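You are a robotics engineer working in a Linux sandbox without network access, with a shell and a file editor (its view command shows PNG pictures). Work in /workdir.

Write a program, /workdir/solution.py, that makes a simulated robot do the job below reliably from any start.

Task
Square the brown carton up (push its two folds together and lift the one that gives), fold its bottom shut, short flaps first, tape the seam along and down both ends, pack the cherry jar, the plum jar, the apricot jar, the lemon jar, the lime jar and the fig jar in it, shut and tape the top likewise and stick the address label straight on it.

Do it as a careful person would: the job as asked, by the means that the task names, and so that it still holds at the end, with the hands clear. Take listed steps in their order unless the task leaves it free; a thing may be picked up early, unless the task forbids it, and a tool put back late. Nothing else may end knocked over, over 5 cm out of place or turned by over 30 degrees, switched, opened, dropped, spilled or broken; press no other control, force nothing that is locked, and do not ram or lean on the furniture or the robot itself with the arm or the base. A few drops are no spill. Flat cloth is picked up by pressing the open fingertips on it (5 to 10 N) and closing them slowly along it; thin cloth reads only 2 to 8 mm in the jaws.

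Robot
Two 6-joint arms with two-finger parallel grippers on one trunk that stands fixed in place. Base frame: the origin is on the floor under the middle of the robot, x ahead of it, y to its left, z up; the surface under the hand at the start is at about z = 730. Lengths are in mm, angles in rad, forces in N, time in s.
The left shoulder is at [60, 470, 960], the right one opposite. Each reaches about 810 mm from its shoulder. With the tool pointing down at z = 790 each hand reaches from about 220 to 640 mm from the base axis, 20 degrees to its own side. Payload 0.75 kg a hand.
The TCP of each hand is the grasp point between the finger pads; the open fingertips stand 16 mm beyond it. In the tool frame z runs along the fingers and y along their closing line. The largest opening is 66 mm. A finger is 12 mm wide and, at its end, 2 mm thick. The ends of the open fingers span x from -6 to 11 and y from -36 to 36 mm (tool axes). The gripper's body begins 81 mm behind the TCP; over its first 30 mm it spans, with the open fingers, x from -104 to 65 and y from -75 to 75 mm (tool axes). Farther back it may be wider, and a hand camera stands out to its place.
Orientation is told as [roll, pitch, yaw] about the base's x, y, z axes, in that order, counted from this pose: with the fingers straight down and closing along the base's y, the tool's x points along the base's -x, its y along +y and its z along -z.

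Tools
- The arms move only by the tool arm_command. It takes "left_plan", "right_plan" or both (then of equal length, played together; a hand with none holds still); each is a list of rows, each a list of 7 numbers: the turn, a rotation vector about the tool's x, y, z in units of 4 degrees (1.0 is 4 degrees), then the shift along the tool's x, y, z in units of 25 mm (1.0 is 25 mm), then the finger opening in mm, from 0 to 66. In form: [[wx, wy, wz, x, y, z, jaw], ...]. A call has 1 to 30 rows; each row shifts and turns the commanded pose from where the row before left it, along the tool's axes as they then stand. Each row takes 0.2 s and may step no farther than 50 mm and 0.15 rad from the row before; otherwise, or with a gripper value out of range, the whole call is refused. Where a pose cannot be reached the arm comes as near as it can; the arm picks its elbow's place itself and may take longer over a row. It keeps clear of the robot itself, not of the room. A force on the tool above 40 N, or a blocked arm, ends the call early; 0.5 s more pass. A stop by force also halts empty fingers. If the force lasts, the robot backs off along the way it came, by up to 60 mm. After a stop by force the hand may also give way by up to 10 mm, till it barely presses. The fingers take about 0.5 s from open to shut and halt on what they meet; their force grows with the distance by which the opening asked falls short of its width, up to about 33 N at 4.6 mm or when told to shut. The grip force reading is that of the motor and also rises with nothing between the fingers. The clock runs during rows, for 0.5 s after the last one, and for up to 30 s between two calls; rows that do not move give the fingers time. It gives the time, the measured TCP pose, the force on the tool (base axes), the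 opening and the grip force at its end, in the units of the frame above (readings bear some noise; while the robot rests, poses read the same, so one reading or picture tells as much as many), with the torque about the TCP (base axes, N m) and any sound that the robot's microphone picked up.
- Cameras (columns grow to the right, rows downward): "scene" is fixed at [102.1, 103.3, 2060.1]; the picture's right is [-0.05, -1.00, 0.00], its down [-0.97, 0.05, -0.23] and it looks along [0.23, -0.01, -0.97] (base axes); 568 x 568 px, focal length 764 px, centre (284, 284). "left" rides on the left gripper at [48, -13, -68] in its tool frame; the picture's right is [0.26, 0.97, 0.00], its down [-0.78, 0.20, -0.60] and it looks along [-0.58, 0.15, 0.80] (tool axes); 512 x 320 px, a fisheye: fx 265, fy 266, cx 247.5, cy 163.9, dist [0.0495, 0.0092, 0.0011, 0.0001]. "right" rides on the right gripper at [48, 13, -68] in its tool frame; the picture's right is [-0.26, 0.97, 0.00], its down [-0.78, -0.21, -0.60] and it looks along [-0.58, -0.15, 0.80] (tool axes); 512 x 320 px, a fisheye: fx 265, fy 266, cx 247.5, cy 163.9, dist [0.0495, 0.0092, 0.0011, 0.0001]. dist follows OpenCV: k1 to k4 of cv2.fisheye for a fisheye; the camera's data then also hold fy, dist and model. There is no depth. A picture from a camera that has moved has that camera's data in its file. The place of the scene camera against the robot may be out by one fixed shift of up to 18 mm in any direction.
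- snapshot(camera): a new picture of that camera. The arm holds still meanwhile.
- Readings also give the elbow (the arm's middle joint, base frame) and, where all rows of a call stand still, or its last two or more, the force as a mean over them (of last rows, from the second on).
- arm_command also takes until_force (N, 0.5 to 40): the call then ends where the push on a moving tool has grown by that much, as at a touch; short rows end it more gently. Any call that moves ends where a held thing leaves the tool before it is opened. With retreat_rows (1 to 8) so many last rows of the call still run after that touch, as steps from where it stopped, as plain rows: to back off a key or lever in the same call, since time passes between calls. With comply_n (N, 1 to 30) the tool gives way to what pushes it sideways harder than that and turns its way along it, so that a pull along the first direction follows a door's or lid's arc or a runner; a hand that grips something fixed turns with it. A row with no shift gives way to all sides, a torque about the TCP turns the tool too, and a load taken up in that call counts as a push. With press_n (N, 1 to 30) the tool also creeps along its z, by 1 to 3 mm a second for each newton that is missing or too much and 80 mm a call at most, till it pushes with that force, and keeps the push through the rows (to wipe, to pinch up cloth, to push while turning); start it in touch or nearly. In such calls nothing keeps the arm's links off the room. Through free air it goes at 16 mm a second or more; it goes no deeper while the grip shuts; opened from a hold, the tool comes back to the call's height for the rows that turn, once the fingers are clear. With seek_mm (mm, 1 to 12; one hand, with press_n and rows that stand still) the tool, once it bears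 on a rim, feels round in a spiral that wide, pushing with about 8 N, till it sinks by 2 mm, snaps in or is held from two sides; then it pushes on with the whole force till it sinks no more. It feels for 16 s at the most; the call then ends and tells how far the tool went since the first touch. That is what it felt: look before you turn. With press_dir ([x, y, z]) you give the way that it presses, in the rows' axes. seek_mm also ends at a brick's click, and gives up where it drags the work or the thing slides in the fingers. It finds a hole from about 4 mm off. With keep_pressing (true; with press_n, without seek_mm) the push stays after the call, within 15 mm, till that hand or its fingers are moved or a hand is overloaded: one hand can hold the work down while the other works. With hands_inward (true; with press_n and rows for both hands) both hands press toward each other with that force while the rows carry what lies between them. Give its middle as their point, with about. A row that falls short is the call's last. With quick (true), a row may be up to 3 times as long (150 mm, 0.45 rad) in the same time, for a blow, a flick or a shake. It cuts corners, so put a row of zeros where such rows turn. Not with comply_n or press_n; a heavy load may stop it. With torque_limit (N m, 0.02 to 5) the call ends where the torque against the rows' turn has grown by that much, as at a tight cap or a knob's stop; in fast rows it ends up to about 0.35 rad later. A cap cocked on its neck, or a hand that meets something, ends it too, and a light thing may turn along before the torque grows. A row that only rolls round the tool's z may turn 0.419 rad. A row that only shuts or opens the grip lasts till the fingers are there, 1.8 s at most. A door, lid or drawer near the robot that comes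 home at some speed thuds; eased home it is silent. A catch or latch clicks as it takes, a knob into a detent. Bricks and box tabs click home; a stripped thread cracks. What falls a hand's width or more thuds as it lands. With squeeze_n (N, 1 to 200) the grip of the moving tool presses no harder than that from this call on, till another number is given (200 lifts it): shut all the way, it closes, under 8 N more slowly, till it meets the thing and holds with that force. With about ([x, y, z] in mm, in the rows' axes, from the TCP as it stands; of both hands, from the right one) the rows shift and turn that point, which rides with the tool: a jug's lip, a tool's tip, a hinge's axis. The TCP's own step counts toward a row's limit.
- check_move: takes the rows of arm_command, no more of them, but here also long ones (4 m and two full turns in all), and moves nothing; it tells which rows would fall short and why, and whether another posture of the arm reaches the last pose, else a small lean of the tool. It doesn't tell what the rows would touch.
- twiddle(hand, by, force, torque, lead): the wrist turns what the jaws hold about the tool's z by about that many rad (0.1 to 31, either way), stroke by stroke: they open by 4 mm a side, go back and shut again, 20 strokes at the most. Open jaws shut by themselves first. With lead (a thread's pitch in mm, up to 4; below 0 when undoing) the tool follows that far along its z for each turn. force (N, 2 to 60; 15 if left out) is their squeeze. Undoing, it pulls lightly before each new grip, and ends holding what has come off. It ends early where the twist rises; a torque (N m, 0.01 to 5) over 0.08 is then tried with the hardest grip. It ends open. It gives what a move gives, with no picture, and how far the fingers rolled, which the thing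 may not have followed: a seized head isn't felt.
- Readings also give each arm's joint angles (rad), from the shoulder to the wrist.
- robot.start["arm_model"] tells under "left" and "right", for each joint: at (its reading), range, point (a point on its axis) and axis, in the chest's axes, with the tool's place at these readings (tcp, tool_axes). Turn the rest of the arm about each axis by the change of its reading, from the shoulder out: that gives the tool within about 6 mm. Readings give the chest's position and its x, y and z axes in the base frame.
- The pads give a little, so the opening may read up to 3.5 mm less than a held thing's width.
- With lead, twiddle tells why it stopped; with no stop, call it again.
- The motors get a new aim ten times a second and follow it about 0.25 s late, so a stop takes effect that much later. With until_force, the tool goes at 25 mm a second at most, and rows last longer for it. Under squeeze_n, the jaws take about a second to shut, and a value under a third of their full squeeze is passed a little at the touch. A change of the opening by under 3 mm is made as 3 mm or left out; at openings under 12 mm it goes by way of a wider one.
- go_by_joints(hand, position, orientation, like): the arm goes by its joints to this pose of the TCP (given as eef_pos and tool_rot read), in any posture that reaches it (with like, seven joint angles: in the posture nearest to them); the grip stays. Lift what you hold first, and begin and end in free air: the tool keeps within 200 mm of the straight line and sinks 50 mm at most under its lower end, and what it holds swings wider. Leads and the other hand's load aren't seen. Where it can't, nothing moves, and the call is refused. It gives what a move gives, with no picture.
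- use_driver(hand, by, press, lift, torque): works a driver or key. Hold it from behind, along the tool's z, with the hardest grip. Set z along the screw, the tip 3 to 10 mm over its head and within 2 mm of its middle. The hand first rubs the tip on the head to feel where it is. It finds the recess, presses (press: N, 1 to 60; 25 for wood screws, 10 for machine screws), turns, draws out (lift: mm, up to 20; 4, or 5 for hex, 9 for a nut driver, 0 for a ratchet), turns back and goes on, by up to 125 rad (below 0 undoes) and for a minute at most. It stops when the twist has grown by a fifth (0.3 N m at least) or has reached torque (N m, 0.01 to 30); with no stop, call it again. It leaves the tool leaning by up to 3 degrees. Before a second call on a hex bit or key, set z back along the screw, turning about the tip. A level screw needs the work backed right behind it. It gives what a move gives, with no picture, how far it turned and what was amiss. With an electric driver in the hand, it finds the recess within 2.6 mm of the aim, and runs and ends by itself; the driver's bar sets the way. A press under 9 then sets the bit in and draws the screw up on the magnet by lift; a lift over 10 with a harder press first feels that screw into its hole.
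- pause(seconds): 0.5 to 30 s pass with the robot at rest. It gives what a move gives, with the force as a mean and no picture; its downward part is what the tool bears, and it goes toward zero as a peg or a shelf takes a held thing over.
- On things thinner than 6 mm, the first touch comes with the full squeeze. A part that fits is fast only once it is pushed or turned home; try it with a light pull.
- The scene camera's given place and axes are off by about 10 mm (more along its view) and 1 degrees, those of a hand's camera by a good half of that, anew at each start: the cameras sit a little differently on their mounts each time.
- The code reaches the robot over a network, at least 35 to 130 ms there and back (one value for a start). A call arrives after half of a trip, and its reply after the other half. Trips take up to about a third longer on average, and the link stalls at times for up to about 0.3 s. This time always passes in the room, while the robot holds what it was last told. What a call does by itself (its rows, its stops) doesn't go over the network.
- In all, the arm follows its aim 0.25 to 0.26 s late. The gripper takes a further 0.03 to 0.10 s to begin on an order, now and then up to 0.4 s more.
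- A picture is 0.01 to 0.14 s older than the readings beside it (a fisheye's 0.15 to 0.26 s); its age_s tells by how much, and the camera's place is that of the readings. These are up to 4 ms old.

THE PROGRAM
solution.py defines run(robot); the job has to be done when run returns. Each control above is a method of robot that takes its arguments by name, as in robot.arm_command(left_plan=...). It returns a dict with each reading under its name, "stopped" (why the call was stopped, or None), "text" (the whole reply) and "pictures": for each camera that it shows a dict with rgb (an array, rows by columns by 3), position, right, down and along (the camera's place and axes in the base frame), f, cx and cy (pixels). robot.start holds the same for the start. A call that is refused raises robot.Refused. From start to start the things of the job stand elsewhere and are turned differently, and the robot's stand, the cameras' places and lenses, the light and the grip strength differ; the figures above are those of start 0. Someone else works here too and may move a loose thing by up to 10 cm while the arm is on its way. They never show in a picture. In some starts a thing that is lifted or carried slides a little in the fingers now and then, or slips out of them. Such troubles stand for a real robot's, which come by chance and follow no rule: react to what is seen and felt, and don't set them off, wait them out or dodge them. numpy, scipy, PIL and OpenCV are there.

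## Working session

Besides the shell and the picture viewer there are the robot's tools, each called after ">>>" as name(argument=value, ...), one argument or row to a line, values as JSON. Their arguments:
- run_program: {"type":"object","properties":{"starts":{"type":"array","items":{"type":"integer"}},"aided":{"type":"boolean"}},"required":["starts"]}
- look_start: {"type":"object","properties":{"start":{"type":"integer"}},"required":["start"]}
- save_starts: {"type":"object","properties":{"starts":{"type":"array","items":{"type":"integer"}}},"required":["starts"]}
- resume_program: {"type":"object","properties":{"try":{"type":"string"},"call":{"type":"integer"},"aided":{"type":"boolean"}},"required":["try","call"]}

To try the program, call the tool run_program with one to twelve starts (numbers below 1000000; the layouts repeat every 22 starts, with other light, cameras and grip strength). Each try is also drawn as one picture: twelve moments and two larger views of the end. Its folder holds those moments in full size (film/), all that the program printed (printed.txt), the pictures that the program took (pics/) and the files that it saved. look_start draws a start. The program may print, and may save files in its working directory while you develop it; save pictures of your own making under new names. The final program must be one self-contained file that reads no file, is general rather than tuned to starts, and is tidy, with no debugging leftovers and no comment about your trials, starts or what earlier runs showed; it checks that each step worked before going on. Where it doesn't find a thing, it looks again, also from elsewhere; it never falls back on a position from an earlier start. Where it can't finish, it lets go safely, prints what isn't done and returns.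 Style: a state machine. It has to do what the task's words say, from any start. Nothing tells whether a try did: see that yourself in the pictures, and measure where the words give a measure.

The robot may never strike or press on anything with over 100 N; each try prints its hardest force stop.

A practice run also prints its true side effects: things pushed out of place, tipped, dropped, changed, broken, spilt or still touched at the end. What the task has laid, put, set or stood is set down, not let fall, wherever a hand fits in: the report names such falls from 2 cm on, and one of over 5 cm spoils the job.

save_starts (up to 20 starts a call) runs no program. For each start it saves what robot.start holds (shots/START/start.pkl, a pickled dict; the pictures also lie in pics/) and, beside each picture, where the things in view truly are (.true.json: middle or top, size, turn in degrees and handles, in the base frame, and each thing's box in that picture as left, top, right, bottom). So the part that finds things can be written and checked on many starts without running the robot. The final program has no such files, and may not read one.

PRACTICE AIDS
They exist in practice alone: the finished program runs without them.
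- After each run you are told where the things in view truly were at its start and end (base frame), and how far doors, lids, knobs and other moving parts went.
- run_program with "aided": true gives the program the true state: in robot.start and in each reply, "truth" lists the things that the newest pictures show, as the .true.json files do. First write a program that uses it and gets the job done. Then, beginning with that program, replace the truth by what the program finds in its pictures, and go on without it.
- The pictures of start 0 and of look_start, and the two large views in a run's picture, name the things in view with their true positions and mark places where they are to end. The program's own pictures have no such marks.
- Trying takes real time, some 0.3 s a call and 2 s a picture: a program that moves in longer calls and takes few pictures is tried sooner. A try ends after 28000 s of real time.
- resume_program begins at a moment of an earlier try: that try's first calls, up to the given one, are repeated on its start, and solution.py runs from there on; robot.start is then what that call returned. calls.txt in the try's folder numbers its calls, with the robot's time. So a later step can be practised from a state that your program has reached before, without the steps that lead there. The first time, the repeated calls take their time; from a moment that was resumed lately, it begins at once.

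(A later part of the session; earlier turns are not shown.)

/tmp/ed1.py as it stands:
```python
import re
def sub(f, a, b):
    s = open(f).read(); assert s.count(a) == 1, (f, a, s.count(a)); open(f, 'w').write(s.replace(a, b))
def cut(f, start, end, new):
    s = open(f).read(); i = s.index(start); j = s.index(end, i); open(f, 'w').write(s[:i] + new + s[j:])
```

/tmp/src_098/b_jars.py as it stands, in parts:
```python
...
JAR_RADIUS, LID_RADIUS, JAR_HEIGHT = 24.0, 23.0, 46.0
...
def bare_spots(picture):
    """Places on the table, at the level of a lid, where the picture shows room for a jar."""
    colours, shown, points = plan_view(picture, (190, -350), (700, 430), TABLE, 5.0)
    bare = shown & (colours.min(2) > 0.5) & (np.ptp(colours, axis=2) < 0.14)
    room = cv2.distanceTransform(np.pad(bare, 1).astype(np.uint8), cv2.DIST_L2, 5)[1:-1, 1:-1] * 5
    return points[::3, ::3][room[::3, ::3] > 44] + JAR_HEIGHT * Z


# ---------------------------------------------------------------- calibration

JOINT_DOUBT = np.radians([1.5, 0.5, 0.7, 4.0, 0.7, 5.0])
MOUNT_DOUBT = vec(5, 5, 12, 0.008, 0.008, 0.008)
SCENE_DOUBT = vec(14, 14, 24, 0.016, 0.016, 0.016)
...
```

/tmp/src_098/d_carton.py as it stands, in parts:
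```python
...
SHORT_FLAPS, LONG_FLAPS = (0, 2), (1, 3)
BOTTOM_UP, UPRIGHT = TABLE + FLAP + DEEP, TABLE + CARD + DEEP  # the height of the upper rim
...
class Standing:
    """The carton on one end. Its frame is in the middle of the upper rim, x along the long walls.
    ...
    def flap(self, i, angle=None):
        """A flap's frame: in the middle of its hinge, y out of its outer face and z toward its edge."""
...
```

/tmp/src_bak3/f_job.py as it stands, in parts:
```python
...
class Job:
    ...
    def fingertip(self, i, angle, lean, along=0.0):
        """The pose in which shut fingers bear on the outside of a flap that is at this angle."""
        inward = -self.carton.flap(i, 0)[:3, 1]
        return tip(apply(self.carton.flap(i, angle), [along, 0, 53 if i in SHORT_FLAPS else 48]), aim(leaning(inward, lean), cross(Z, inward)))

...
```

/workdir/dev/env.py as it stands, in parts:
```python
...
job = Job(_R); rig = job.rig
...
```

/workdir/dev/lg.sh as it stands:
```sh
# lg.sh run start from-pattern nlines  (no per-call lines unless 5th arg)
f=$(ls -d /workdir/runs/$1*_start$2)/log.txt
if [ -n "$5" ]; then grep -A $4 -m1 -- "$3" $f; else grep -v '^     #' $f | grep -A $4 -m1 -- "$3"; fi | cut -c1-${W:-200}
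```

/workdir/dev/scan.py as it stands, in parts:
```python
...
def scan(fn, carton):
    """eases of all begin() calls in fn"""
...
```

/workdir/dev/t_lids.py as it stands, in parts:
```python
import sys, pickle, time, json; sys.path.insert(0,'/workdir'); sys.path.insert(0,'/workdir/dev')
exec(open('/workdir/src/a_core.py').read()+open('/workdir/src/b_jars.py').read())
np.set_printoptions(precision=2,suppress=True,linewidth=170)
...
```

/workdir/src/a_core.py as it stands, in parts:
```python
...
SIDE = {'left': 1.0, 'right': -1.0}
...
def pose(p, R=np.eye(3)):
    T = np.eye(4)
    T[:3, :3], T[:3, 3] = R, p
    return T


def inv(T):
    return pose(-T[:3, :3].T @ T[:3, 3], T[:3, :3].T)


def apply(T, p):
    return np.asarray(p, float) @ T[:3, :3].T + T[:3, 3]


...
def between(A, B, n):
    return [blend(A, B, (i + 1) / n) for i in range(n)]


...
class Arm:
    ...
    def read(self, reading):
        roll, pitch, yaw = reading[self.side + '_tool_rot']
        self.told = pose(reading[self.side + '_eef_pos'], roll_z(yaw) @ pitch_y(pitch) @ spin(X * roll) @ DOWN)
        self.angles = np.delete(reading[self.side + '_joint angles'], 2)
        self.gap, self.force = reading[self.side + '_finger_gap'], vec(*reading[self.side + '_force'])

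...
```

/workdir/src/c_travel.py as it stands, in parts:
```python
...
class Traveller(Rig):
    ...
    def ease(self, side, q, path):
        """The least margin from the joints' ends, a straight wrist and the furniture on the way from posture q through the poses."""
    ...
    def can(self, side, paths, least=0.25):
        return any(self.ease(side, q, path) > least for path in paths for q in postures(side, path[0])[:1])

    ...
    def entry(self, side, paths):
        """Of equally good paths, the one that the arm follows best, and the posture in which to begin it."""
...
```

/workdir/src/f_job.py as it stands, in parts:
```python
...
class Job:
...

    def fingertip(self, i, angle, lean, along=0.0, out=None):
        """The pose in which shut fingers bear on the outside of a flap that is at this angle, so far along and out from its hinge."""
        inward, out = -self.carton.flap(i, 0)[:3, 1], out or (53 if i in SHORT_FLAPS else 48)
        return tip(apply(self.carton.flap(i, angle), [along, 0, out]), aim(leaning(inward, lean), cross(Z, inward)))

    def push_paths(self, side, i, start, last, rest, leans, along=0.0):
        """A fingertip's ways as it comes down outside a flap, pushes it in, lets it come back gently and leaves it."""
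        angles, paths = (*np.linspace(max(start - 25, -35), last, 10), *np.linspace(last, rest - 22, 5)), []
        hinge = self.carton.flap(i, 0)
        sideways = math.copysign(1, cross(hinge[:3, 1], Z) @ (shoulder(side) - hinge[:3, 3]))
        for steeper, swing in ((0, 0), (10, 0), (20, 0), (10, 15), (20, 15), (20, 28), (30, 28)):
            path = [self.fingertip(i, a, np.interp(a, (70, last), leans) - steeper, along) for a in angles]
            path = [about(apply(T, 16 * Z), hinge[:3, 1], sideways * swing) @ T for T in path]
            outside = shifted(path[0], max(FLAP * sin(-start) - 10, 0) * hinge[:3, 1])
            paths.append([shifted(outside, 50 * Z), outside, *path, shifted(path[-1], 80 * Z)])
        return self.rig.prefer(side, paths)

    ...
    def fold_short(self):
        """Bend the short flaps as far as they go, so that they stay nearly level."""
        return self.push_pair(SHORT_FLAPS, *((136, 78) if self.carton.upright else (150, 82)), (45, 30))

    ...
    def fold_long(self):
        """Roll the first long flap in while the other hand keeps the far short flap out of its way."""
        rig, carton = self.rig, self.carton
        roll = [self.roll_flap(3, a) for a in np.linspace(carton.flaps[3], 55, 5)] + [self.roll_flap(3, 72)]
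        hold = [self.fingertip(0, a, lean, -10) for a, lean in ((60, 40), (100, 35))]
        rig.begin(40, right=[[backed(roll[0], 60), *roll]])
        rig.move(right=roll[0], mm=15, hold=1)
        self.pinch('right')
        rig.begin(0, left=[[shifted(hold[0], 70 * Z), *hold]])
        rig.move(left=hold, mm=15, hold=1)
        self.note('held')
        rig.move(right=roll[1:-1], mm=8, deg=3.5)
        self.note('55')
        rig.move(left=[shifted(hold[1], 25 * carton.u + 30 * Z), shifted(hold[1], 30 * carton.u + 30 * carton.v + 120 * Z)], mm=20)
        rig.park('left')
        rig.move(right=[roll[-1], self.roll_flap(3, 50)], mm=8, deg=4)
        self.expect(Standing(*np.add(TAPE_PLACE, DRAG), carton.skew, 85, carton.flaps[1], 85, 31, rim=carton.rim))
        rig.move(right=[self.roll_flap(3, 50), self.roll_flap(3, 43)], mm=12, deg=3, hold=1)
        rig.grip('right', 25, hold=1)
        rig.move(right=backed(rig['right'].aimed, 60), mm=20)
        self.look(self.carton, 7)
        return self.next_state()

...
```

View /workdir/v/a.png

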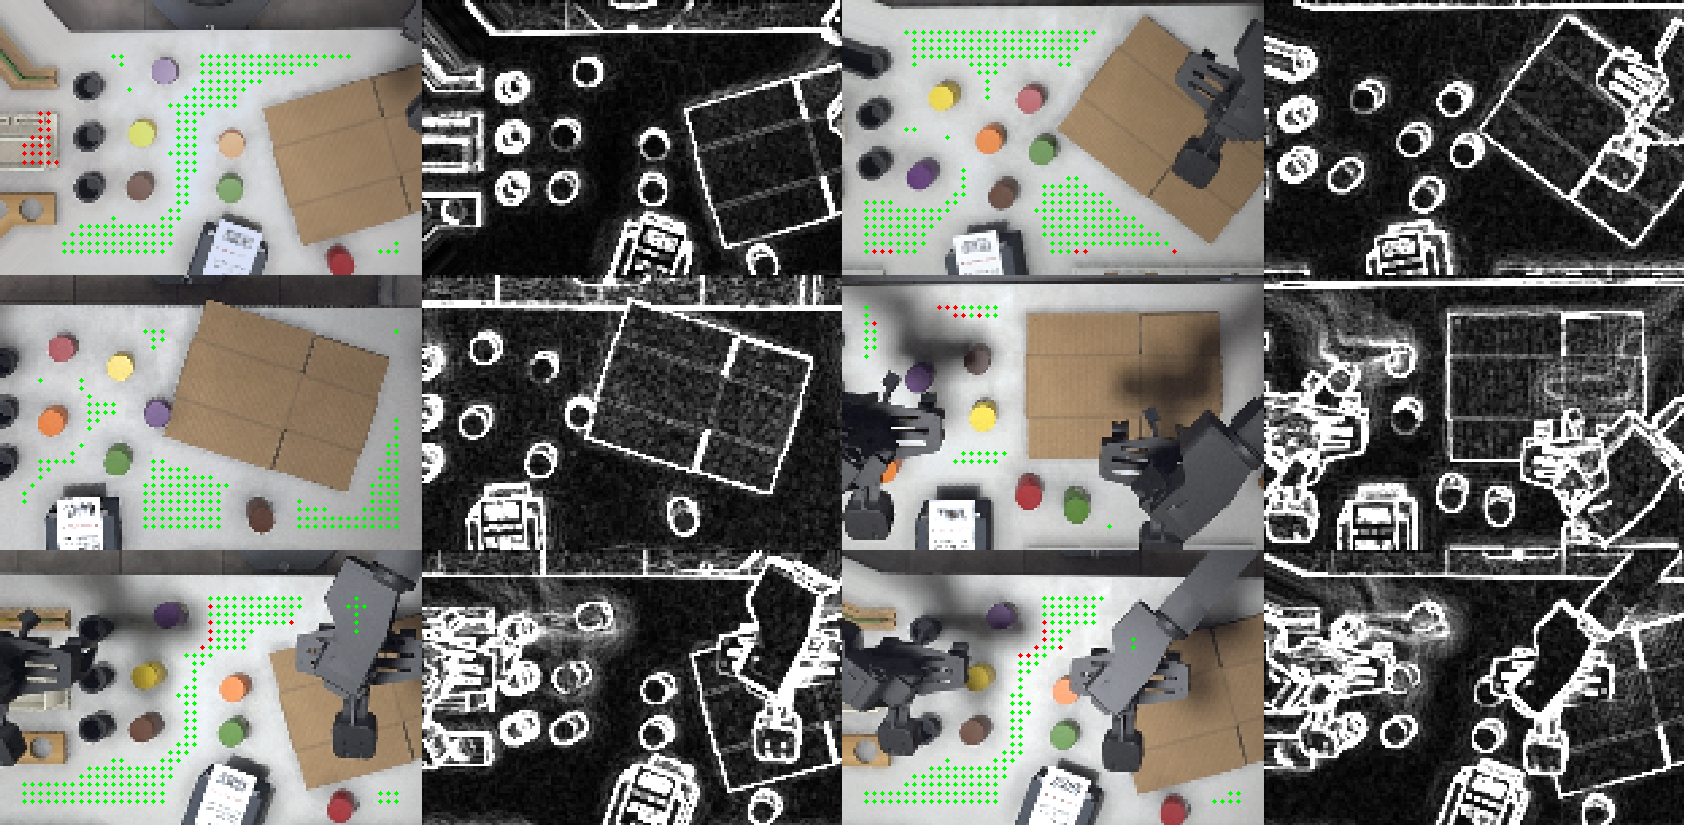

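```bash
cd /workdir; cat > /tmp/e2.py <<'EOF'
exec(open('/tmp/ed1.py').read())
B,J='src/b_jars.py','src/f_job.py'
cut(B,"    bare = shown & (colours.min(2) > 0.5)","\n\n\n# ---------------------------------------------------------------- calibration",'''    pale = shown & (colours.min(2) > 0.5) & (np.ptp(colours, axis=2) < 0.14)
    even = cv2.morphologyEx(np.log(colours.mean(2) + 0.1), cv2.MORPH_GRADIENT, np.ones((2, 2))) < 0.12
    room = [5 * cv2.distanceTransform(np.pad(mask, 1).astype(np.uint8), cv2.DIST_L2, 5)[1:-1:3, 1:-1:3] for mask in (pale, even)]
    return points[::3, ::3][(room[0] > 44) & (room[1] > 30)] + JAR_HEIGHT * Z''')
EOF
python3 /tmp/e2.py; cat dev/scan.py; cat /tmp/s1.py; for s in 36 32 37 26; do W=170 sh dev/lg.sh 098 $s "^fold_short" 400 | grep -A6 "^fold_short" ; done
```

```text
exec(open('/workdir/dev/env.py').read())
class Done(Exception): pass
def scan(fn, carton):
    """eases of all begin() calls in fn"""
    log = []
    def begin(jaw=None, **choices):
        out = []
        for side, paths in choices.items():
            e = [(rig.ease(side, q, p), k, j) for k, p in enumerate(paths) for j, q in enumerate(postures(side, p[0]))] or [(-1, 0, 0)]
            v, k, j = max(e, key=lambda t: t[0] - 0.05 * t[2]); log.append(f'{side[0]}{v:.2f}' + ('f' if j else '')); out.append(paths[k])
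        return out
    rig.begin = begin
    for n in ('move', 'grip', 'park', 'settle'): setattr(rig, n, lambda *a, **k: None)
    job.look = job.note = job.feel_gun = lambda *a, **k: None
    job.carton = carton
    job.expect = lambda c: None
    fn(); return ' '.join(log)
def tape_ease(carton, droops=(37, 43)):
    job.carton = carton; out = []
    for d in droops:
        job.gun_grip = gun_grip(d); rig.loads['left'] = gun_load(job.gun_grip); path = [job.roller(s)[0] for part in ROLLER_WAY.values() for s in part]
        out.append(max([rig.ease('left', q, path) for q in postures('left', path[0])] + [-1]))
    rig.loads['left'] = ()
    return ' '.join(f'{v:.2f}' for v in out)
def why(side, q, path):
    w = {}
    for A, B in zip(path[:1] + path, path):
        for T in between(A, B, steps(A, B, 40, 8)):
            last, q = q, nearest_posture(side, T, q)
            if q is None: return 'far'
            points, radii = arm_balls(side, q, rig.loads[side])
            d = {f'q{i}': min(q[i] - RANGE[i, 0], RANGE[i, 1] - q[i]) for i in range(6)}
            d['elbow'] = (60 + math.sin(q[0]) * math.sin(q[1] + ELBOW_BEND) * UPPER_ARM) / 100 if side == 'left' and q[0] > 0 else 1
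            d['bend'] = 2 * wrist_bend(last, q)[0] - 0.1
            for k, b in zip(('stand', 'leaflet'), ROOM[1:]): d[k] = 0.1 + np.min(b.distance(points) - radii) / 100
            for k, v in d.items(): w[k] = min(w.get(k, 9), v)
    return ' '.join(f'{k}={v:.2f}' for k, v in w.items() if v < 0.3)
exec(open('/workdir/dev/scan.py').read())
job.packed={}; job.label=pose([620,-110,805])
def row(fn,flaps,rim,xs,ys,yaws):
    for yaw in yaws:
        for y in ys:
            print(f' yaw{yaw} y{y}:', ' | '.join(scan(fn,Standing(x,y,yaw,0,*flaps,rim=rim)) for x in xs))
print('fold_short top x=340,355,370,385'); row(job.fold_short,(-46,-40,-44,-40),UPRIGHT,(340,355,370,385),(-10,15,40),(32,38,44))
print('fold_over'); row(job.fold_over,(76,-5,78,-40),UPRIGHT,(350,367,385),(18,36,54),(31,37,43))
fold_short @251
  [354] pair L e[-2,2,4] 1d F[2,0,2] g0 R e[-1,1,0] 0d F[0,2,3] g0 S[350,115,48,-5,18,-2,18,-1] t[0.0,0.0,916.96]
  note: ['stopped in row 18 (left hand): the force on the tool passed its limit at 44 N (the readings are from after the stop); the commanded pose is now the me']
TROUBLE fold_short a move was cut short: stopped in row 18 (left hand): the force on the tool passed its limit at 44 N (the readings are from after the stop); the comman 
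  [358] at L e[-1,0,1] 0d F[1,0,4] g0 R e[0,-1,1] 0d F[0,1,3] g0 S[348,121,48,-2,103,2,101,-2] t[-0.0,0.0,916.97]
recover @258
  [376] look 263-271 [0.94] S[343,112,48,-2,56,-1,52,0] err[-0.1,-1.9,0.7,0.0,-0.2,-2.4,-3.8,1.4]
fold_short @271
  [384] pair L e[-2,1,2] 0d F[2,0,2] g0 R e[-2,0,4] 0d F[1,1,2] g0 S[344,113,47,-2,56,1,55,-1] t[-0.0,0.0,916.97]
  note: ['stopped in row 17 (left hand): the force on the tool passed its limit at 44 N (the readings are from after the stop); the commanded pose is now the me']
TROUBLE fold_short a move was cut short: stopped in row 17 (left hand): the force on the tool passed its limit at 44 N (the readings are from after the stop); the comman 
  [388] at L e[-1,0,1] 0d F[0,0,3] g0 R e[0,-1,0] 0d F[1,2,2] g0 S[344,112,47,-2,102,2,115,-3] t[0.0,0.0,916.97]
recover @278
  [406] look 283-291 [0.94] S[336,103,47,-2,56,-1,61,0] err[-0.5,-1.3,0.1,0.1,-1.8,-1.6,-4.0,1.5]
fold_short @291
  [414] pair L e[-1,1,4] 0d F[1,-1,2] g0 R e[-3,-1,2] 0d F[1,0,3] g0 S[337,104,47,-3,58,1,65,-2] t[0.0,0.0,916.97]
  [422] pair L e[-11,-14,15] 2d F[-7,-10,16] g0 R e[13,4,17] 3d F[14,22,11] g0 S[338,100,47,-3,138,-1,137,-2] t[0.0,0.0,916.96]
  [425] pair L e[-1,0,3] 0d F[0,-1,-4] g0 R e[-2,-2,0] 1d F[2,8,-1] g0 S[338,102,47,-3,81,-1,80,-2] t[0.0,0.0,916.97]
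  [426] pair L e[0,0,4] 0d F[-1,-1,-3] g0 R e[-2,0,-1] 0d F[0,0,-2] g0 S[338,102,47,-3,81,-1,80,-2] t[0.0,0.0,916.97]
  [433] look 299-305 [0.94] S[336,102,48,-2,80,-2,80,0] err[-1.2,-0.8,0.7,0.2,-0.9,-1.0,-0.7,1.5]
fold_long @305
fold_short @186
  [266] pair L e[1,-2,0] 0d F[1,0,2] g0 R e[2,-1,-1] 0d F[-1,2,2] g0 S[351,113,49,-4,19,-1,19,0] t[0.0,0.0,916.97]
  [274] pair L e[-8,-15,10] 2d F[-5,-4,16] g0 R e[7,13,39] 8d F[2,4,27] g0 S[355,118,48,-3,137,1,114,-3] t[0.0,0.0,916.97]
  [277] pair L e[1,-3,3] 0d F[-1,-1,-3] g0 R e[0,-1,-4] 0d F[3,7,1] g0 S[358,121,48,-3,86,1,70,-2] t[-0.0,0.0,916.97]
  [279] pair L e[0,-1,1] 1d F[0,0,-2] g0 R e[-1,1,-2] 1d F[0,-1,-3] g0 S[358,121,48,-3,86,1,65,-2] t[-0.0,0.0,916.97]
  [286] look 193-199 [0.95] S[359,122,47,-2,84,-2,64,0] err[1.9,1.2,-0.9,0.6,-2.0,-2.6,-1.0,1.5]
fold_short @199
  [292] pair L e[1,0,0] 1d F[1,-2,2] g0 R e[-2,0,-1] 1d F[0,3,2] g0 S[358,121,48,-3,86,1,65,-2] t[-0.0,0.0,916.97]
  [300] pair L e[-9,-19,11] 3d F[-5,-10,17] g0 R e[14,5,16] 4d F[15,22,8] g0 S[362,117,47,-3,137,0,136,-2] t[0.0,0.0,916.96]
  [303] pair L e[2,-2,3] 0d F[-2,0,-3] g0 R e[0,0,-3] 0d F[3,8,0] g0 S[359,120,47,-3,82,0,80,-2] t[0.0,0.0,916.97]
  [305] pair L e[0,-1,-1] 1d F[0,0,-3] g0 R e[-2,1,-1] 1d F[0,-1,-4] g0 S[359,120,47,-3,82,0,80,-2] t[0.0,0.0,916.97]
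  [311] look 205-211 [0.95] S[360,121,46,-2,82,-2,79,0] err[1.8,0.8,-0.9,0.1,-0.5,-1.6,-1.3,1.5]
fold_long @211
--
fold_short @730
  [1156] pair L e[-3,-1,-3] 0d F[2,-1,3] g0 R e[3,1,1] 1d F[-1,1,2] g0 S[342,18,43,1,-40,-43,-45,-41] t[-0.0,0.01,843.42]
  [1165] pair L e[-6,-3,-1] 0d F[0,-1,3] g0 R e[12,8,15] 3d F[3,0,9] g0 S[355,31,42,1,129,-43,136,-41] t[-0.0,-0.0,843.41]
  [1168] pair L e[-1,0,-4] 1d F[0,0,-3] g0 R e[4,0,1] 1d F[3,5,-3] g0 S[355,31,42,1,74,-43,80,-39] t[-0.0,-0.0,843.13]
  [1169] pair L e[-1,1,-4] 1d F[0,0,-3] g0 R e[2,2,4] 1d F[0,0,-5] g0 S[355,31,42,1,74,-43,80,-39] t[-0.0,-0.0,843.13]
  [1176] look 739-745 [0.94] S[355,33,42,1,73,-41,80,-41] err[-0.0,1.2,-0.2,0.0,-1.0,2.3,0.0,-1.5]
raise_long @745
fold_short @192
  [292] pair L e[0,-1,2] 1d F[2,0,2] g0 R e[-2,0,0] 0d F[0,1,2] g0 S[347,119,51,-7,19,-1,18,-2] t[0.0,0.0,916.98]
  [300] pair L e[-6,-14,12] 2d F[-5,-8,16] g0 R e[6,9,28] 4d F[4,10,18] g0 S[353,121,50,-3,137,1,136,-2] t[-0.0,0.0,916.97]
  [303] pair L e[2,0,2] 1d F[0,0,-4] g0 R e[0,-1,-2] 0d F[1,8,0] g0 S[351,122,50,-3,86,1,74,-1] t[0.0,0.0,916.97]
  [305] pair L e[1,1,3] 1d F[0,0,-3] g0 R e[-1,0,-1] 0d F[0,0,-4] g0 S[351,122,50,-3,86,1,74,-1] t[0.0,0.0,916.97]
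  [312] look 201-207 [0.92] S[351,120,50,-2,85,-2,73,1] err[0.2,-2.1,-0.0,0.4,-1.3,-2.4,-1.1,2.0]
fold_long @207
--
fold_short @606
  [975] pair L e[2,0,1] 1d F[2,-1,2] g0 R e[-3,-1,-2] 0d F[-1,2,2] g0 S[339,5,45,0,-43,-42,-44,-41] t[-0.0,-0.01,843.44]
  [984] pair L e[-2,-3,2] 1d F[0,-1,3] g0 R e[12,8,16] 3d F[2,0,14] g0 S[349,17,45,0,130,-42,136,-41] t[-0.0,-0.0,843.39]
  [987] pair L e[2,-1,-1] 0d F[0,0,-3] g0 R e[1,-2,-2] 0d F[3,4,-3] g0 S[349,17,45,0,75,-43,80,-41] t[-0.0,0.0,843.12]
  [989] pair L e[3,0,0] 1d F[-1,0,-3] g0 R e[1,0,1] 0d F[0,0,-2] g0 S[349,17,45,0,75,-43,80,-41] t[-0.0,0.0,843.12]
  [996] look 615-621 [0.94] S[348,17,45,0,73,-41,80,-42] err[-1.1,-0.8,0.8,-0.7,-1.4,1.6,0.0,0.0]
raise_long @621
fold_short @148
  [236] pair L e[-1,-2,0] 1d F[2,-1,2] g0 R e[0,0,2] 1d F[0,1,3] g0 S[350,116,50,-5,18,-1,18,-1] t[-0.0,0.0,916.97]
  [244] pair L e[-9,-18,13] 2d F[-7,-7,17] g0 R e[12,5,15] 3d F[11,16,10] g0 S[352,112,50,-3,137,-1,136,-2] t[0.0,0.0,916.97]
  [247] pair L e[0,-2,1] 0d F[-2,0,-4] g0 R e[3,0,0] 0d F[3,9,0] g0 S[353,116,50,-3,80,-1,80,-1] t[0.0,0.0,916.98]
  [249] pair L e[0,-1,1] 0d F[-1,0,-2] g0 R e[-2,0,-1] 0d F[0,-1,-4] g0 S[353,116,50,-3,80,-1,80,-1] t[0.0,0.0,916.98]
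  [256] look 156-162 [0.93] S[353,117,50,-2,81,-3,83,1] err[-0.3,0.9,-0.0,0.3,1.2,-1.8,3.5,2.0]
fold_long @162
--
fold_short @599
  [990] pair L e[1,0,0] 0d F[2,0,3] g0 R e[0,0,-2] 1d F[0,2,2] g0 S[347,-2,46,0,-42,-43,-44,-42] t[-0.0,0.01,843.44]
  [999] pair L e[-2,-2,0] 0d F[0,-2,3] g0 R e[12,10,14] 3d F[2,0,11] g0 S[360,12,46,0,130,-43,136,-42] t[0.0,-0.0,843.4]
  [1002] pair L e[1,-1,-3] 0d F[-1,0,-3] g0 R e[3,0,-2] 1d F[2,5,-3] g0 S[360,12,46,0,75,-43,80,-41] t[-0.0,0.0,843.12]
  [1004] pair L e[1,-1,-3] 0d F[-1,0,-3] g0 R e[-1,2,-1] 1d F[0,-1,-4] g0 S[360,12,46,0,75,-43,80,-41] t[-0.0,0.0,843.12]
  [1010] look 608-614 [0.95] S[359,13,47,0,74,-43,79,-41] err[-0.7,0.5,0.6,0.0,-1.2,-0.0,-0.3,-0.4]
raise_long @614
```

```bash
cd /workdir; cat > /tmp/e3.py <<'EOF'
exec(open('/tmp/ed1.py').read())
J='src/f_job.py'
sub(J,"def fingertip(self, i, angle, lean, along=0.0, out=None):","def fingertip(self, i, angle, lean, along=0.0, out=47.0):")
sub(J,"        inward, out = -self.carton.flap(i, 0)[:3, 1], out or (53 if i in SHORT_FLAPS else 48)\n","        inward = -self.carton.flap(i, 0)[:3, 1]\n")
sub(J,"self.fingertip(0, a, lean, -10) for","self.fingertip(0, a, lean, -10, 53) for")
sub(J,"else (150, 82)), (45, 30))","else (150, 82)), (52, 30))")
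EOF
python3 /tmp/e3.py; cat > /tmp/s2.py <<'EOF'
exec(open('/workdir/dev/scan.py').read())
job.packed={}; job.label=pose([620,-110,805])
RAIL=np.array([(x,y,z) for x in (-22,8) for y in (-75,75) for z in np.linspace(-81,-111,4)],float)
def pick(c,last,rest):
    job.carton=c; o=[]
    for side,i in zip(SIDE,SHORT_FLAPS):
        keep=rig.prefer; rig.prefer=lambda s,p:p; P=job.push_paths(side,i,c.flaps[i],last,rest,(52,30)); rig.prefer=keep
        k=next((k for k,p in enumerate(P) if rig.can(side,[p],0.2)),None)
        q,p=rig.entry(side,P if k is None else [P[k]]); k=[j for j,x in enumerate(P) if x is p][0]
        pts=np.vstack([apply(T,RAIL) for A,B in zip(p,p[1:]) for T in between(A,B,3)]); L=apply(inv(c.T),pts)
        d=np.hypot(np.maximum(np.abs(L[:,0])-104,0),np.maximum(L[:,2]-75,0)).min()
        o.append(f'{side[0]}{k} {rig.ease(side,q,p):.2f} d{d:.0f}')
    return ' '.join(o)
for yaw in (43,48,53):
    for y in (100,115,130): print(yaw,y,' | '.join(pick(Standing(x,y,yaw,-4,18,0,18,0,rim=BOTTOM_UP),150,82) for x in (337,350,363)))
for yaw in (40,46):
    for y in (-10,5,25): print(yaw,y,' | '.join(pick(Standing(x,y,yaw,0,-44,-42,-44,-42,rim=UPRIGHT),136,78) for x in (335,350,365)))
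EOF
timeout 500 python3 /tmp/s2.py
```

```text
43 100 l0 0.27 d0 r0 0.35 d0 | l0 0.24 d0 r0 0.35 d0 | l1 0.25 d0 r0 0.35 d0
43 115 l0 0.27 d0 r0 0.35 d0 | l0 0.23 d0 r0 0.35 d0 | l1 0.26 d0 r0 0.35 d0
43 130 l0 0.26 d0 r0 0.35 d0 | l0 0.22 d0 r0 0.35 d0 | l1 0.26 d0 r0 0.35 d0
48 100 l0 0.35 d0 r0 0.35 d0 | l0 0.34 d0 r0 0.35 d0 | l0 0.30 d0 r0 0.35 d0
48 115 l0 0.35 d0 r0 0.35 d0 | l0 0.33 d0 r0 0.35 d0 | l0 0.29 d0 r0 0.35 d0
48 130 l0 0.34 d0 r0 0.35 d0 | l0 0.31 d0 r0 0.35 d0 | l0 0.28 d0 r0 0.35 d0
53 100 l0 0.35 d0 r0 0.35 d0 | l0 0.35 d0 r0 0.35 d0 | l0 0.35 d0 r0 0.35 d0
53 115 l0 0.35 d0 r0 0.35 d0 | l0 0.35 d0 r0 0.35 d0 | l0 0.35 d0 r0 0.35 d0
53 130 l0 0.35 d0 r0 0.35 d0 | l0 0.35 d0 r0 0.35 d0 | l0 0.35 d0 r0 0.35 d0
40 -10 l3 0.35 d0 r0 0.35 d0 | l3 0.33 d0 r0 0.35 d0 | l3 0.26 d0 r0 0.35 d0
40 5 l1 0.22 d0 r0 0.35 d0 | l3 0.35 d0 r0 0.35 d0 | l3 0.29 d0 r0 0.35 d0
40 25 l1 0.29 d0 r0 0.35 d0 | l2 0.25 d0 r0 0.35 d0 | l3 0.33 d0 r0 0.35 d0
46 -10 l0 0.30 d0 r0 0.35 d0 | l0 0.23 d0 r0 0.31 d0 | l2 0.24 d0 r0 0.27 d0
46 5 l0 0.32 d0 r0 0.35 d0 | l0 0.26 d0 r0 0.35 d0 | l1 0.26 d0 r0 0.31 d0
46 25 l0 0.35 d0 r0 0.35 d0 | l0 0.29 d0 r0 0.35 d0 | l0 0.22 d0 r0 0.35 d0
```

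```bash
cd /workdir; python3 - <<'EOF'
exec(open('/tmp/ed1.py').read())
sub('src/f_job.py',"np.interp(a, (70, last), leans)","np.interp(last - a, (10, 45), leans[::-1])")
s=open('/tmp/s2.py').read().replace("d=np.hypot(np.maximum(np.abs(L[:,0])-104,0),np.maximum(L[:,2]-75,0)).min()","d=(np.abs(L[:,0])-104)[np.abs(L[:,2]-75)<8].min()")
open('/tmp/s2.py','w').write(s)
EOF
timeout 500 python3 /tmp/s2.py; for s in 33 26 35 28 30 32 37 24; do W=175 sh dev/lg.sh 098 $s "^fold_over" 10; done
```

```text
43 100 l0 0.27 d11 r0 0.35 d11 | l0 0.24 d11 r0 0.35 d11 | l1 0.25 d-13 r0 0.35 d11
43 115 l0 0.27 d11 r0 0.35 d11 | l0 0.23 d11 r0 0.35 d11 | l1 0.26 d-13 r0 0.35 d11
43 130 l0 0.26 d11 r0 0.35 d11 | l0 0.22 d11 r0 0.35 d11 | l1 0.26 d-13 r0 0.35 d11
48 100 l0 0.35 d11 r0 0.35 d11 | l0 0.34 d11 r0 0.35 d11 | l0 0.30 d11 r0 0.35 d11
48 115 l0 0.35 d11 r0 0.35 d11 | l0 0.33 d11 r0 0.35 d11 | l0 0.29 d11 r0 0.35 d11
48 130 l0 0.34 d11 r0 0.35 d11 | l0 0.31 d11 r0 0.35 d11 | l0 0.28 d11 r0 0.35 d11
53 100 l0 0.35 d11 r0 0.35 d11 | l0 0.35 d11 r0 0.35 d11 | l0 0.35 d11 r0 0.35 d11
53 115 l0 0.35 d11 r0 0.35 d11 | l0 0.35 d11 r0 0.35 d11 | l0 0.35 d11 r0 0.35 d11
53 130 l0 0.35 d11 r0 0.35 d11 | l0 0.35 d11 r0 0.35 d11 | l0 0.35 d11 r0 0.35 d11
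40 -10 l3 0.35 d-18 r0 0.34 d3 | l3 0.33 d-18 r0 0.35 d3 | l3 0.26 d-18 r0 0.35 d3
40 5 l1 0.22 d-18 r0 0.34 d3 | l3 0.35 d-18 r0 0.35 d3 | l3 0.29 d-18 r0 0.35 d3
40 25 l1 0.29 d-18 r0 0.34 d3 | l2 0.25 d-35 r0 0.35 d3 | l3 0.33 d-18 r0 0.35 d3
46 -10 l0 0.30 d3 r0 0.35 d3 | l0 0.23 d3 r0 0.31 d3 | l2 0.24 d-35 r0 0.27 d3
46 5 l0 0.32 d3 r0 0.35 d3 | l0 0.26 d3 r0 0.34 d3 | l1 0.26 d-18 r0 0.30 d3
46 25 l0 0.35 d3 r0 0.35 d3 | l0 0.29 d3 r0 0.35 d3 | l0 0.22 d3 r0 0.35 d3
fold_over @777
  [1250] caged R e[1,-2,1] 1d F[-1,0,2] g10 S[359,27,35,0,76,-5,90,-41] t[0.0,0.0,843.37]
  [1259] held L e[5,-1,10] 1d F[4,-1,7] g0 R e[0,-2,-1] 1d F[0,1,2] g10 S[359,27,35,0,109,-5,92,-41] t[-0.0,0.0,843.3]
  [1262] 28 L e[0,-5,7] 1d F[1,-2,5] g0 R e[-3,-3,0] 0d F[0,8,-2] g10 S[360,27,36,0,110,21,94,-41] t[0.0,0.0,843.3]
  [1264] 46 L e[0,-5,7] 1d F[0,-1,6] g0 R e[-1,-2,7] 1d F[-4,-2,18] g9 S[360,26,35,0,114,40,105,-41] t[-0.01,0.0,844.3]
  [1274] taken L e[0,-1,3] 0d F[-5,8,3] g0 R e[-1,-3,7] 1d F[-2,-3,14] g9 S[360,26,35,0,86,41,106,-41] t[-0.02,-0.0,845.19]
  [1277] out L e[-1,-4,3] 1d F[-5,5,1] g0 R e[-1,-3,1] 1d F[3,4,-3] g20 S[358,2,42,0,84,28,84,-41] t[-0.0,-0.0,843.3]
  [1280] pinned L e[5,-7,9] 2d F[3,-5,17] g0 R e[-2,-3,1] 1d F[2,3,-3] g20 S[361,-3,40,0,90,90,90,-41] t[0.0,0.0,843.58]
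  [1299] both L e[5,-7,9] 2d F[2,-3,23] g0 R e[4,0,7] 1d F[0,0,5] g0 S[361,-3,40,0,90,90,90,-74] t[-0.0,0.0,843.28]
  [1309] look 812-818 [0.97] S[361,-2,40,0,87,51,87,-44] err[0.2,1.3,-0.5,0.3,-0.1,-1.6,-0.2,-2.4]
raise_long @818
fold_over @629
  [1048] caged R e[2,0,0] 0d F[-1,-1,3] g10 S[365,29,36,0,75,-6,86,-41] t[0.0,-0.0,843.36]
  [1056] held L e[-2,-4,5] 1d F[2,-2,5] g0 R e[2,0,-1] 0d F[-2,0,2] g10 S[365,30,36,0,112,-6,87,-41] t[-0.0,0.0,843.21]
  [1059] 28 L e[-2,-4,3] 1d F[1,-2,5] g0 R e[0,0,1] 0d F[1,8,-3] g9 S[367,32,39,0,112,18,87,-41] t[-0.0,0.0,843.23]
  [1061] 46 L e[-3,-3,2] 1d F[0,-1,5] g0 R e[3,-1,3] 1d F[-4,-4,16] g8 S[368,31,38,0,117,40,106,-41] t[-0.02,0.0,844.78]
  [1072] taken L e[-1,-2,2] 0d F[-6,8,4] g0 R e[4,-2,3] 2d F[-2,-1,11] g8 S[369,31,37,0,86,44,107,-41] t[-0.03,-0.01,846.44]
  [1077] out L e[-3,-5,2] 0d F[-5,5,3] g0 R e[5,0,3] 1d F[2,5,-3] g20 S[367,20,40,0,85,37,86,-41] t[0.0,-0.0,843.28]
  [1080] pinned L e[0,-6,8] 1d F[-4,5,27] g0 R e[5,-1,3] 1d F[3,4,-5] g20 S[368,20,40,0,90,90,90,-41] t[-0.0,-0.0,843.27]
  [1100] both L e[0,-6,8] 1d F[-5,5,29] g0 R e[2,2,12] 2d F[2,1,9] g0 S[368,19,40,0,90,90,90,90] t[0.0,0.0,843.3]
  [1111] look 662-668 [0.95] S[366,21,40,0,87,53,88,50] err[-1.5,0.7,0.2,-0.1,-0.1,0.1,1.0,-1.3]
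fetch_gun @668
fold_over @666
  [1059] caged R e[0,-2,2] 0d F[0,2,3] g10 S[365,29,35,0,79,-6,86,-41] t[0.0,-0.0,843.38]
  [1065] held L e[-3,-3,0] 1d F[0,-3,6] g0 R e[0,-2,0] 0d F[-1,0,3] g10 S[365,29,34,0,122,-6,87,-41] t[-0.0,0.0,843.21]
  [1068] 28 L e[-3,-3,-2] 1d F[1,-2,4] g0 R e[-3,-2,2] 1d F[1,6,0] g11 S[368,33,39,0,120,16,88,-41] t[-0.0,0.0,843.2]
  note: ['stopped in row 8 (right hand): the held thing left the tool; the commanded pose is now the measured one']
  [1072] 46 L e[-4,-3,-3] 1d F[-4,1,1] g0 R e[-1,-3,4] 1d F[-2,-4,10] g10 S[369,38,43,0,118,37,105,-41] t[-0.01,0.01,843.46]
  [1081] taken L e[-1,1,0] 0d F[-6,12,5] g0 R e[1,-4,4] 1d F[0,-4,6] g10 S[370,37,42,0,87,47,104,-41] t[-0.02,-0.01,845.28]
  [1084] out L e[-5,-6,2] 1d F[-4,4,4] g0 R e[-2,1,7] 1d F[1,4,-4] g20 S[361,10,42,0,85,35,86,-40] t[-0.0,-0.0,843.37]
  [1087] pinned L e[-2,-7,9] 2d F[-1,0,25] g0 R e[-3,0,8] 1d F[1,5,-3] g20 S[361,10,42,0,90,90,90,-40] t[-0.0,-0.0,843.27]
  [1106] both L e[-1,-7,9] 2d F[-3,1,29] g0 R e[2,2,13] 1d F[0,1,10] g0 S[361,10,42,0,90,90,90,90] t[-0.0,-0.0,843.3]
  [1118] look 700-707 [0.95] S[359,10,42,1,87,50,87,49] err[-1.2,0.5,-0.0,0.8,-0.1,-3.1,-0.3,-1.6]
fold_over @856
  [1351] caged R e[3,-1,0] 0d F[0,-1,2] g10 S[361,30,34,0,79,-7,88,-38] t[0.0,0.0,843.36]
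  [1360] held L e[-1,-2,4] 0d F[1,-2,5] g0 R e[3,-2,-1] 0d F[0,-1,2] g10 S[362,30,35,0,114,-7,90,-38] t[-0.0,0.01,843.2]
  [1363] 28 L e[-1,-3,1] 0d F[0,-2,5] g0 R e[-2,-2,0] 1d F[0,7,0] g11 S[364,35,40,0,114,15,90,-38] t[-0.0,0.0,843.2]
  note: ['stopped in row 8 (right hand): the held thing left the tool; the commanded pose is now the measured one']
  [1366] 46 L e[-2,-3,1] 1d F[-4,3,1] g0 R e[2,-3,5] 1d F[-2,-2,8] g11 S[364,36,41,0,113,37,101,-38] t[-0.0,0.0,843.23]
  [1376] taken L e[-1,-2,3] 0d F[-5,8,4] g0 R e[2,-4,5] 1d F[0,-2,8] g9 S[363,37,41,0,86,43,101,-38] t[-0.0,-0.0,843.72]
  [1380] out L e[-2,-4,3] 0d F[-5,5,2] g0 R e[-1,-1,6] 1d F[2,4,-3] g20 S[362,32,42,0,86,42,86,-38] t[-0.0,-0.0,843.27]
  [1382] pinned L e[2,-5,7] 1d F[-3,3,22] g0 R e[-1,-2,7] 1d F[3,4,-4] g20 S[362,32,42,0,90,90,90,-38] t[-0.0,-0.0,843.28]
  [1401] both L e[2,-6,7] 1d F[-2,3,25] g0 R e[0,3,13] 1d F[0,0,8] g0 S[362,31,42,0,90,90,90,90] t[-0.0,0.0,843.3]
  [1412] look 891-898 [0.94] S[362,32,43,-1,87,51,87,48] err[0.2,0.0,0.6,-0.8,-0.1,-2.0,-0.3,0.0]
fold_over @662
  [1075] caged R e[1,0,1] 0d F[-1,0,3] g10 S[360,27,35,0,79,-6,88,-43] t[0.0,-0.0,843.38]
  [1084] held L e[1,-4,7] 1d F[1,-2,5] g0 R e[2,0,0] 0d F[1,-1,3] g10 S[360,27,34,0,112,-6,89,-43] t[-0.0,-0.0,843.27]
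  [1087] 28 L e[0,-3,6] 1d F[1,-1,5] g0 R e[-1,2,2] 1d F[2,6,0] g10 S[360,27,34,0,113,19,89,-43] t[0.0,-0.0,843.31]
  [1090] 46 L e[0,-4,5] 1d F[0,-2,5] g0 R e[1,1,10] 4d F[-6,-4,22] g10 S[361,29,36,0,121,36,101,-43] t[-0.03,-0.02,846.85]
  [1099] taken L e[0,0,3] 0d F[-6,10,4] g0 R e[4,0,8] 1d F[-1,-1,9] g9 S[361,33,37,0,86,46,87,-43] t[0.0,-0.0,843.39]
  [1103] out L e[-1,-3,4] 0d F[-6,5,2] g0 R e[1,2,4] 1d F[2,4,-3] g20 S[361,28,38,0,86,44,86,-43] t[0.0,-0.01,843.28]
  [1106] pinned L e[2,-4,9] 1d F[-3,5,26] g0 R e[1,0,4] 1d F[1,4,-3] g20 S[362,28,38,0,90,90,90,-43] t[-0.0,-0.01,843.27]
  [1126] both L e[2,-4,8] 1d F[-4,4,27] g0 R e[2,3,15] 2d F[-1,0,9] g0 S[362,27,38,0,90,90,90,90] t[-0.0,-0.0,843.31]
  [1136] look 697-703 [0.95] S[361,28,38,-1,87,53,87,50] err[-0.7,0.3,0.2,-0.9,-0.1,-0.1,-0.3,0.0]
fetch_gun @703
fold_over @760
  [1213] caged R e[1,-2,-1] 0d F[0,-1,2] g10 S[365,32,38,1,74,-7,90,-39] t[0.0,-0.0,843.36]
  [1222] held L e[3,2,10] 1d F[2,0,7] g0 R e[1,-3,-3] 0d F[-1,-1,2] g10 S[365,32,38,1,105,-7,92,-39] t[-0.0,-0.0,843.27]
  [1225] 28 L e[3,1,9] 1d F[2,0,7] g0 R e[-2,-1,0] 1d F[2,8,-4] g10 S[365,32,38,1,107,20,92,-39] t[-0.0,-0.0,843.31]
  [1227] 46 L e[2,1,8] 1d F[0,2,7] g0 R e[-1,-2,6] 3d F[-10,-9,32] g10 S[364,33,39,1,110,38,105,-39] t[-0.01,-0.01,844.14]
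  [1237] taken L e[1,3,0] 0d F[-6,8,4] g0 R e[1,-2,6] 1d F[-2,-5,15] g8 S[365,34,38,1,86,42,106,-39] t[-0.02,-0.0,845.54]
  [1240] out L e[0,0,0] 0d F[-4,5,3] g0 R e[-3,0,1] 0d F[2,6,-3] g20 S[363,25,41,1,85,37,86,-39] t[-0.0,-0.0,843.37]
  [1243] pinned L e[3,-2,8] 1d F[-5,5,25] g0 R e[-3,-1,2] 0d F[2,4,-3] g20 S[363,25,41,1,90,90,90,-39] t[-0.0,-0.0,843.28]
  [1264] both L e[4,-3,7] 1d F[-6,6,29] g0 R e[5,3,15] 1d F[1,-1,11] g0 S[364,24,41,1,90,90,90,90] t[-0.0,-0.0,843.3]
  [1275] look 795-801 [0.95] S[364,26,40,1,87,51,87,50] err[0.9,1.6,-0.6,0.5,-0.5,-2.1,-0.7,-1.0]
fetch_gun @801
fold_over @635
  [1033] caged R e[1,0,-2] 0d F[-1,0,3] g10 S[366,31,36,0,75,-7,92,-41] t[0.0,-0.0,843.37]
  [1042] held L e[2,2,9] 1d F[-1,1,7] g0 R e[2,-1,-4] 0d F[-1,-2,2] g10 S[366,31,36,0,108,-7,94,-41] t[0.0,-0.0,843.31]
  [1045] 28 L e[2,1,8] 1d F[1,2,6] g0 R e[-2,1,0] 1d F[-1,5,0] g10 S[366,31,36,0,110,20,93,-41] t[-0.0,-0.0,843.31]
  [1048] 46 L e[-2,-2,8] 1d F[-1,0,5] g0 R e[-1,1,8] 3d F[-8,-5,25] g10 S[367,34,37,0,112,38,105,-41] t[-0.01,-0.0,844.82]
  [1057] taken L e[1,0,2] 1d F[-5,8,5] g0 R e[1,0,7] 1d F[-1,1,14] g8 S[367,33,37,0,86,45,106,-41] t[-0.02,-0.0,845.53]
  [1060] out L e[1,-2,2] 1d F[-4,7,3] g0 R e[2,-1,1] 0d F[2,5,-4] g20 S[367,25,39,0,86,40,86,-41] t[0.0,-0.0,843.28]
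  [1063] pinned L e[3,-4,8] 2d F[-4,4,26] g0 R e[2,-2,1] 1d F[2,5,-2] g20 S[367,25,39,0,90,90,90,-41] t[-0.0,-0.0,843.27]
  [1083] both L e[3,-4,8] 2d F[-3,3,27] g0 R e[3,4,15] 2d F[2,2,10] g0 S[368,25,39,0,90,90,90,90] t[0.0,-0.0,843.3]
  [1094] look 667-673 [0.95] S[367,25,39,0,87,52,87,50] err[-0.4,-0.3,-0.0,0.3,-0.1,-0.8,-0.3,-0.9]
fetch_gun @673
fold_over @613
  [1000] caged R e[1,-2,5] 0d F[0,1,3] g10 S[364,27,36,0,77,-8,84,-34] t[0.0,-0.0,843.3]
  [1009] held L e[6,-1,11] 1d F[3,0,6] g0 R e[1,-2,3] 0d F[-1,0,2] g10 S[365,28,36,0,110,-8,86,-31] t[-0.0,-0.0,843.2]
  [1012] 28 L e[6,-1,10] 1d F[2,0,7] g0 R e[-1,-1,4] 1d F[1,8,-4] g10 S[365,27,36,0,111,19,87,-31] t[-0.0,0.0,843.21]
  [1014] 46 L e[2,-4,7] 1d F[0,-1,5] g0 R e[3,-2,9] 4d F[-6,-6,21] g10 S[366,29,37,0,113,36,103,-34] t[-0.01,-0.02,844.93]
  [1023] taken L e[3,2,1] 0d F[-7,8,6] g0 R e[4,-2,10] 4d F[-6,-5,23] g11 S[366,30,37,0,86,42,103,-34] t[-0.01,-0.03,846.54]
  [1026] out L e[4,1,0] 0d F[-4,7,3] g0 R e[5,0,7] 1d F[2,5,-4] g20 S[370,20,37,0,85,35,86,-31] t[-0.0,-0.01,843.19]
  [1029] pinned L e[5,0,8] 2d F[-4,3,23] g0 R e[5,-1,7] 1d F[1,4,-4] g20 S[370,21,37,0,90,90,90,-34] t[-0.0,0.0,843.43]
  [1050] both L e[6,-1,8] 1d F[-4,3,26] g0 R e[1,1,14] 2d F[-1,-1,10] g0 S[371,20,37,0,90,90,90,90] t[-0.0,0.01,843.12]
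  [1061] look 646-652 [0.95] S[370,21,38,1,87,53,87,50] err[-0.2,0.2,0.2,0.6,-0.1,0.4,-0.3,0.0]
fetch_gun @652
```

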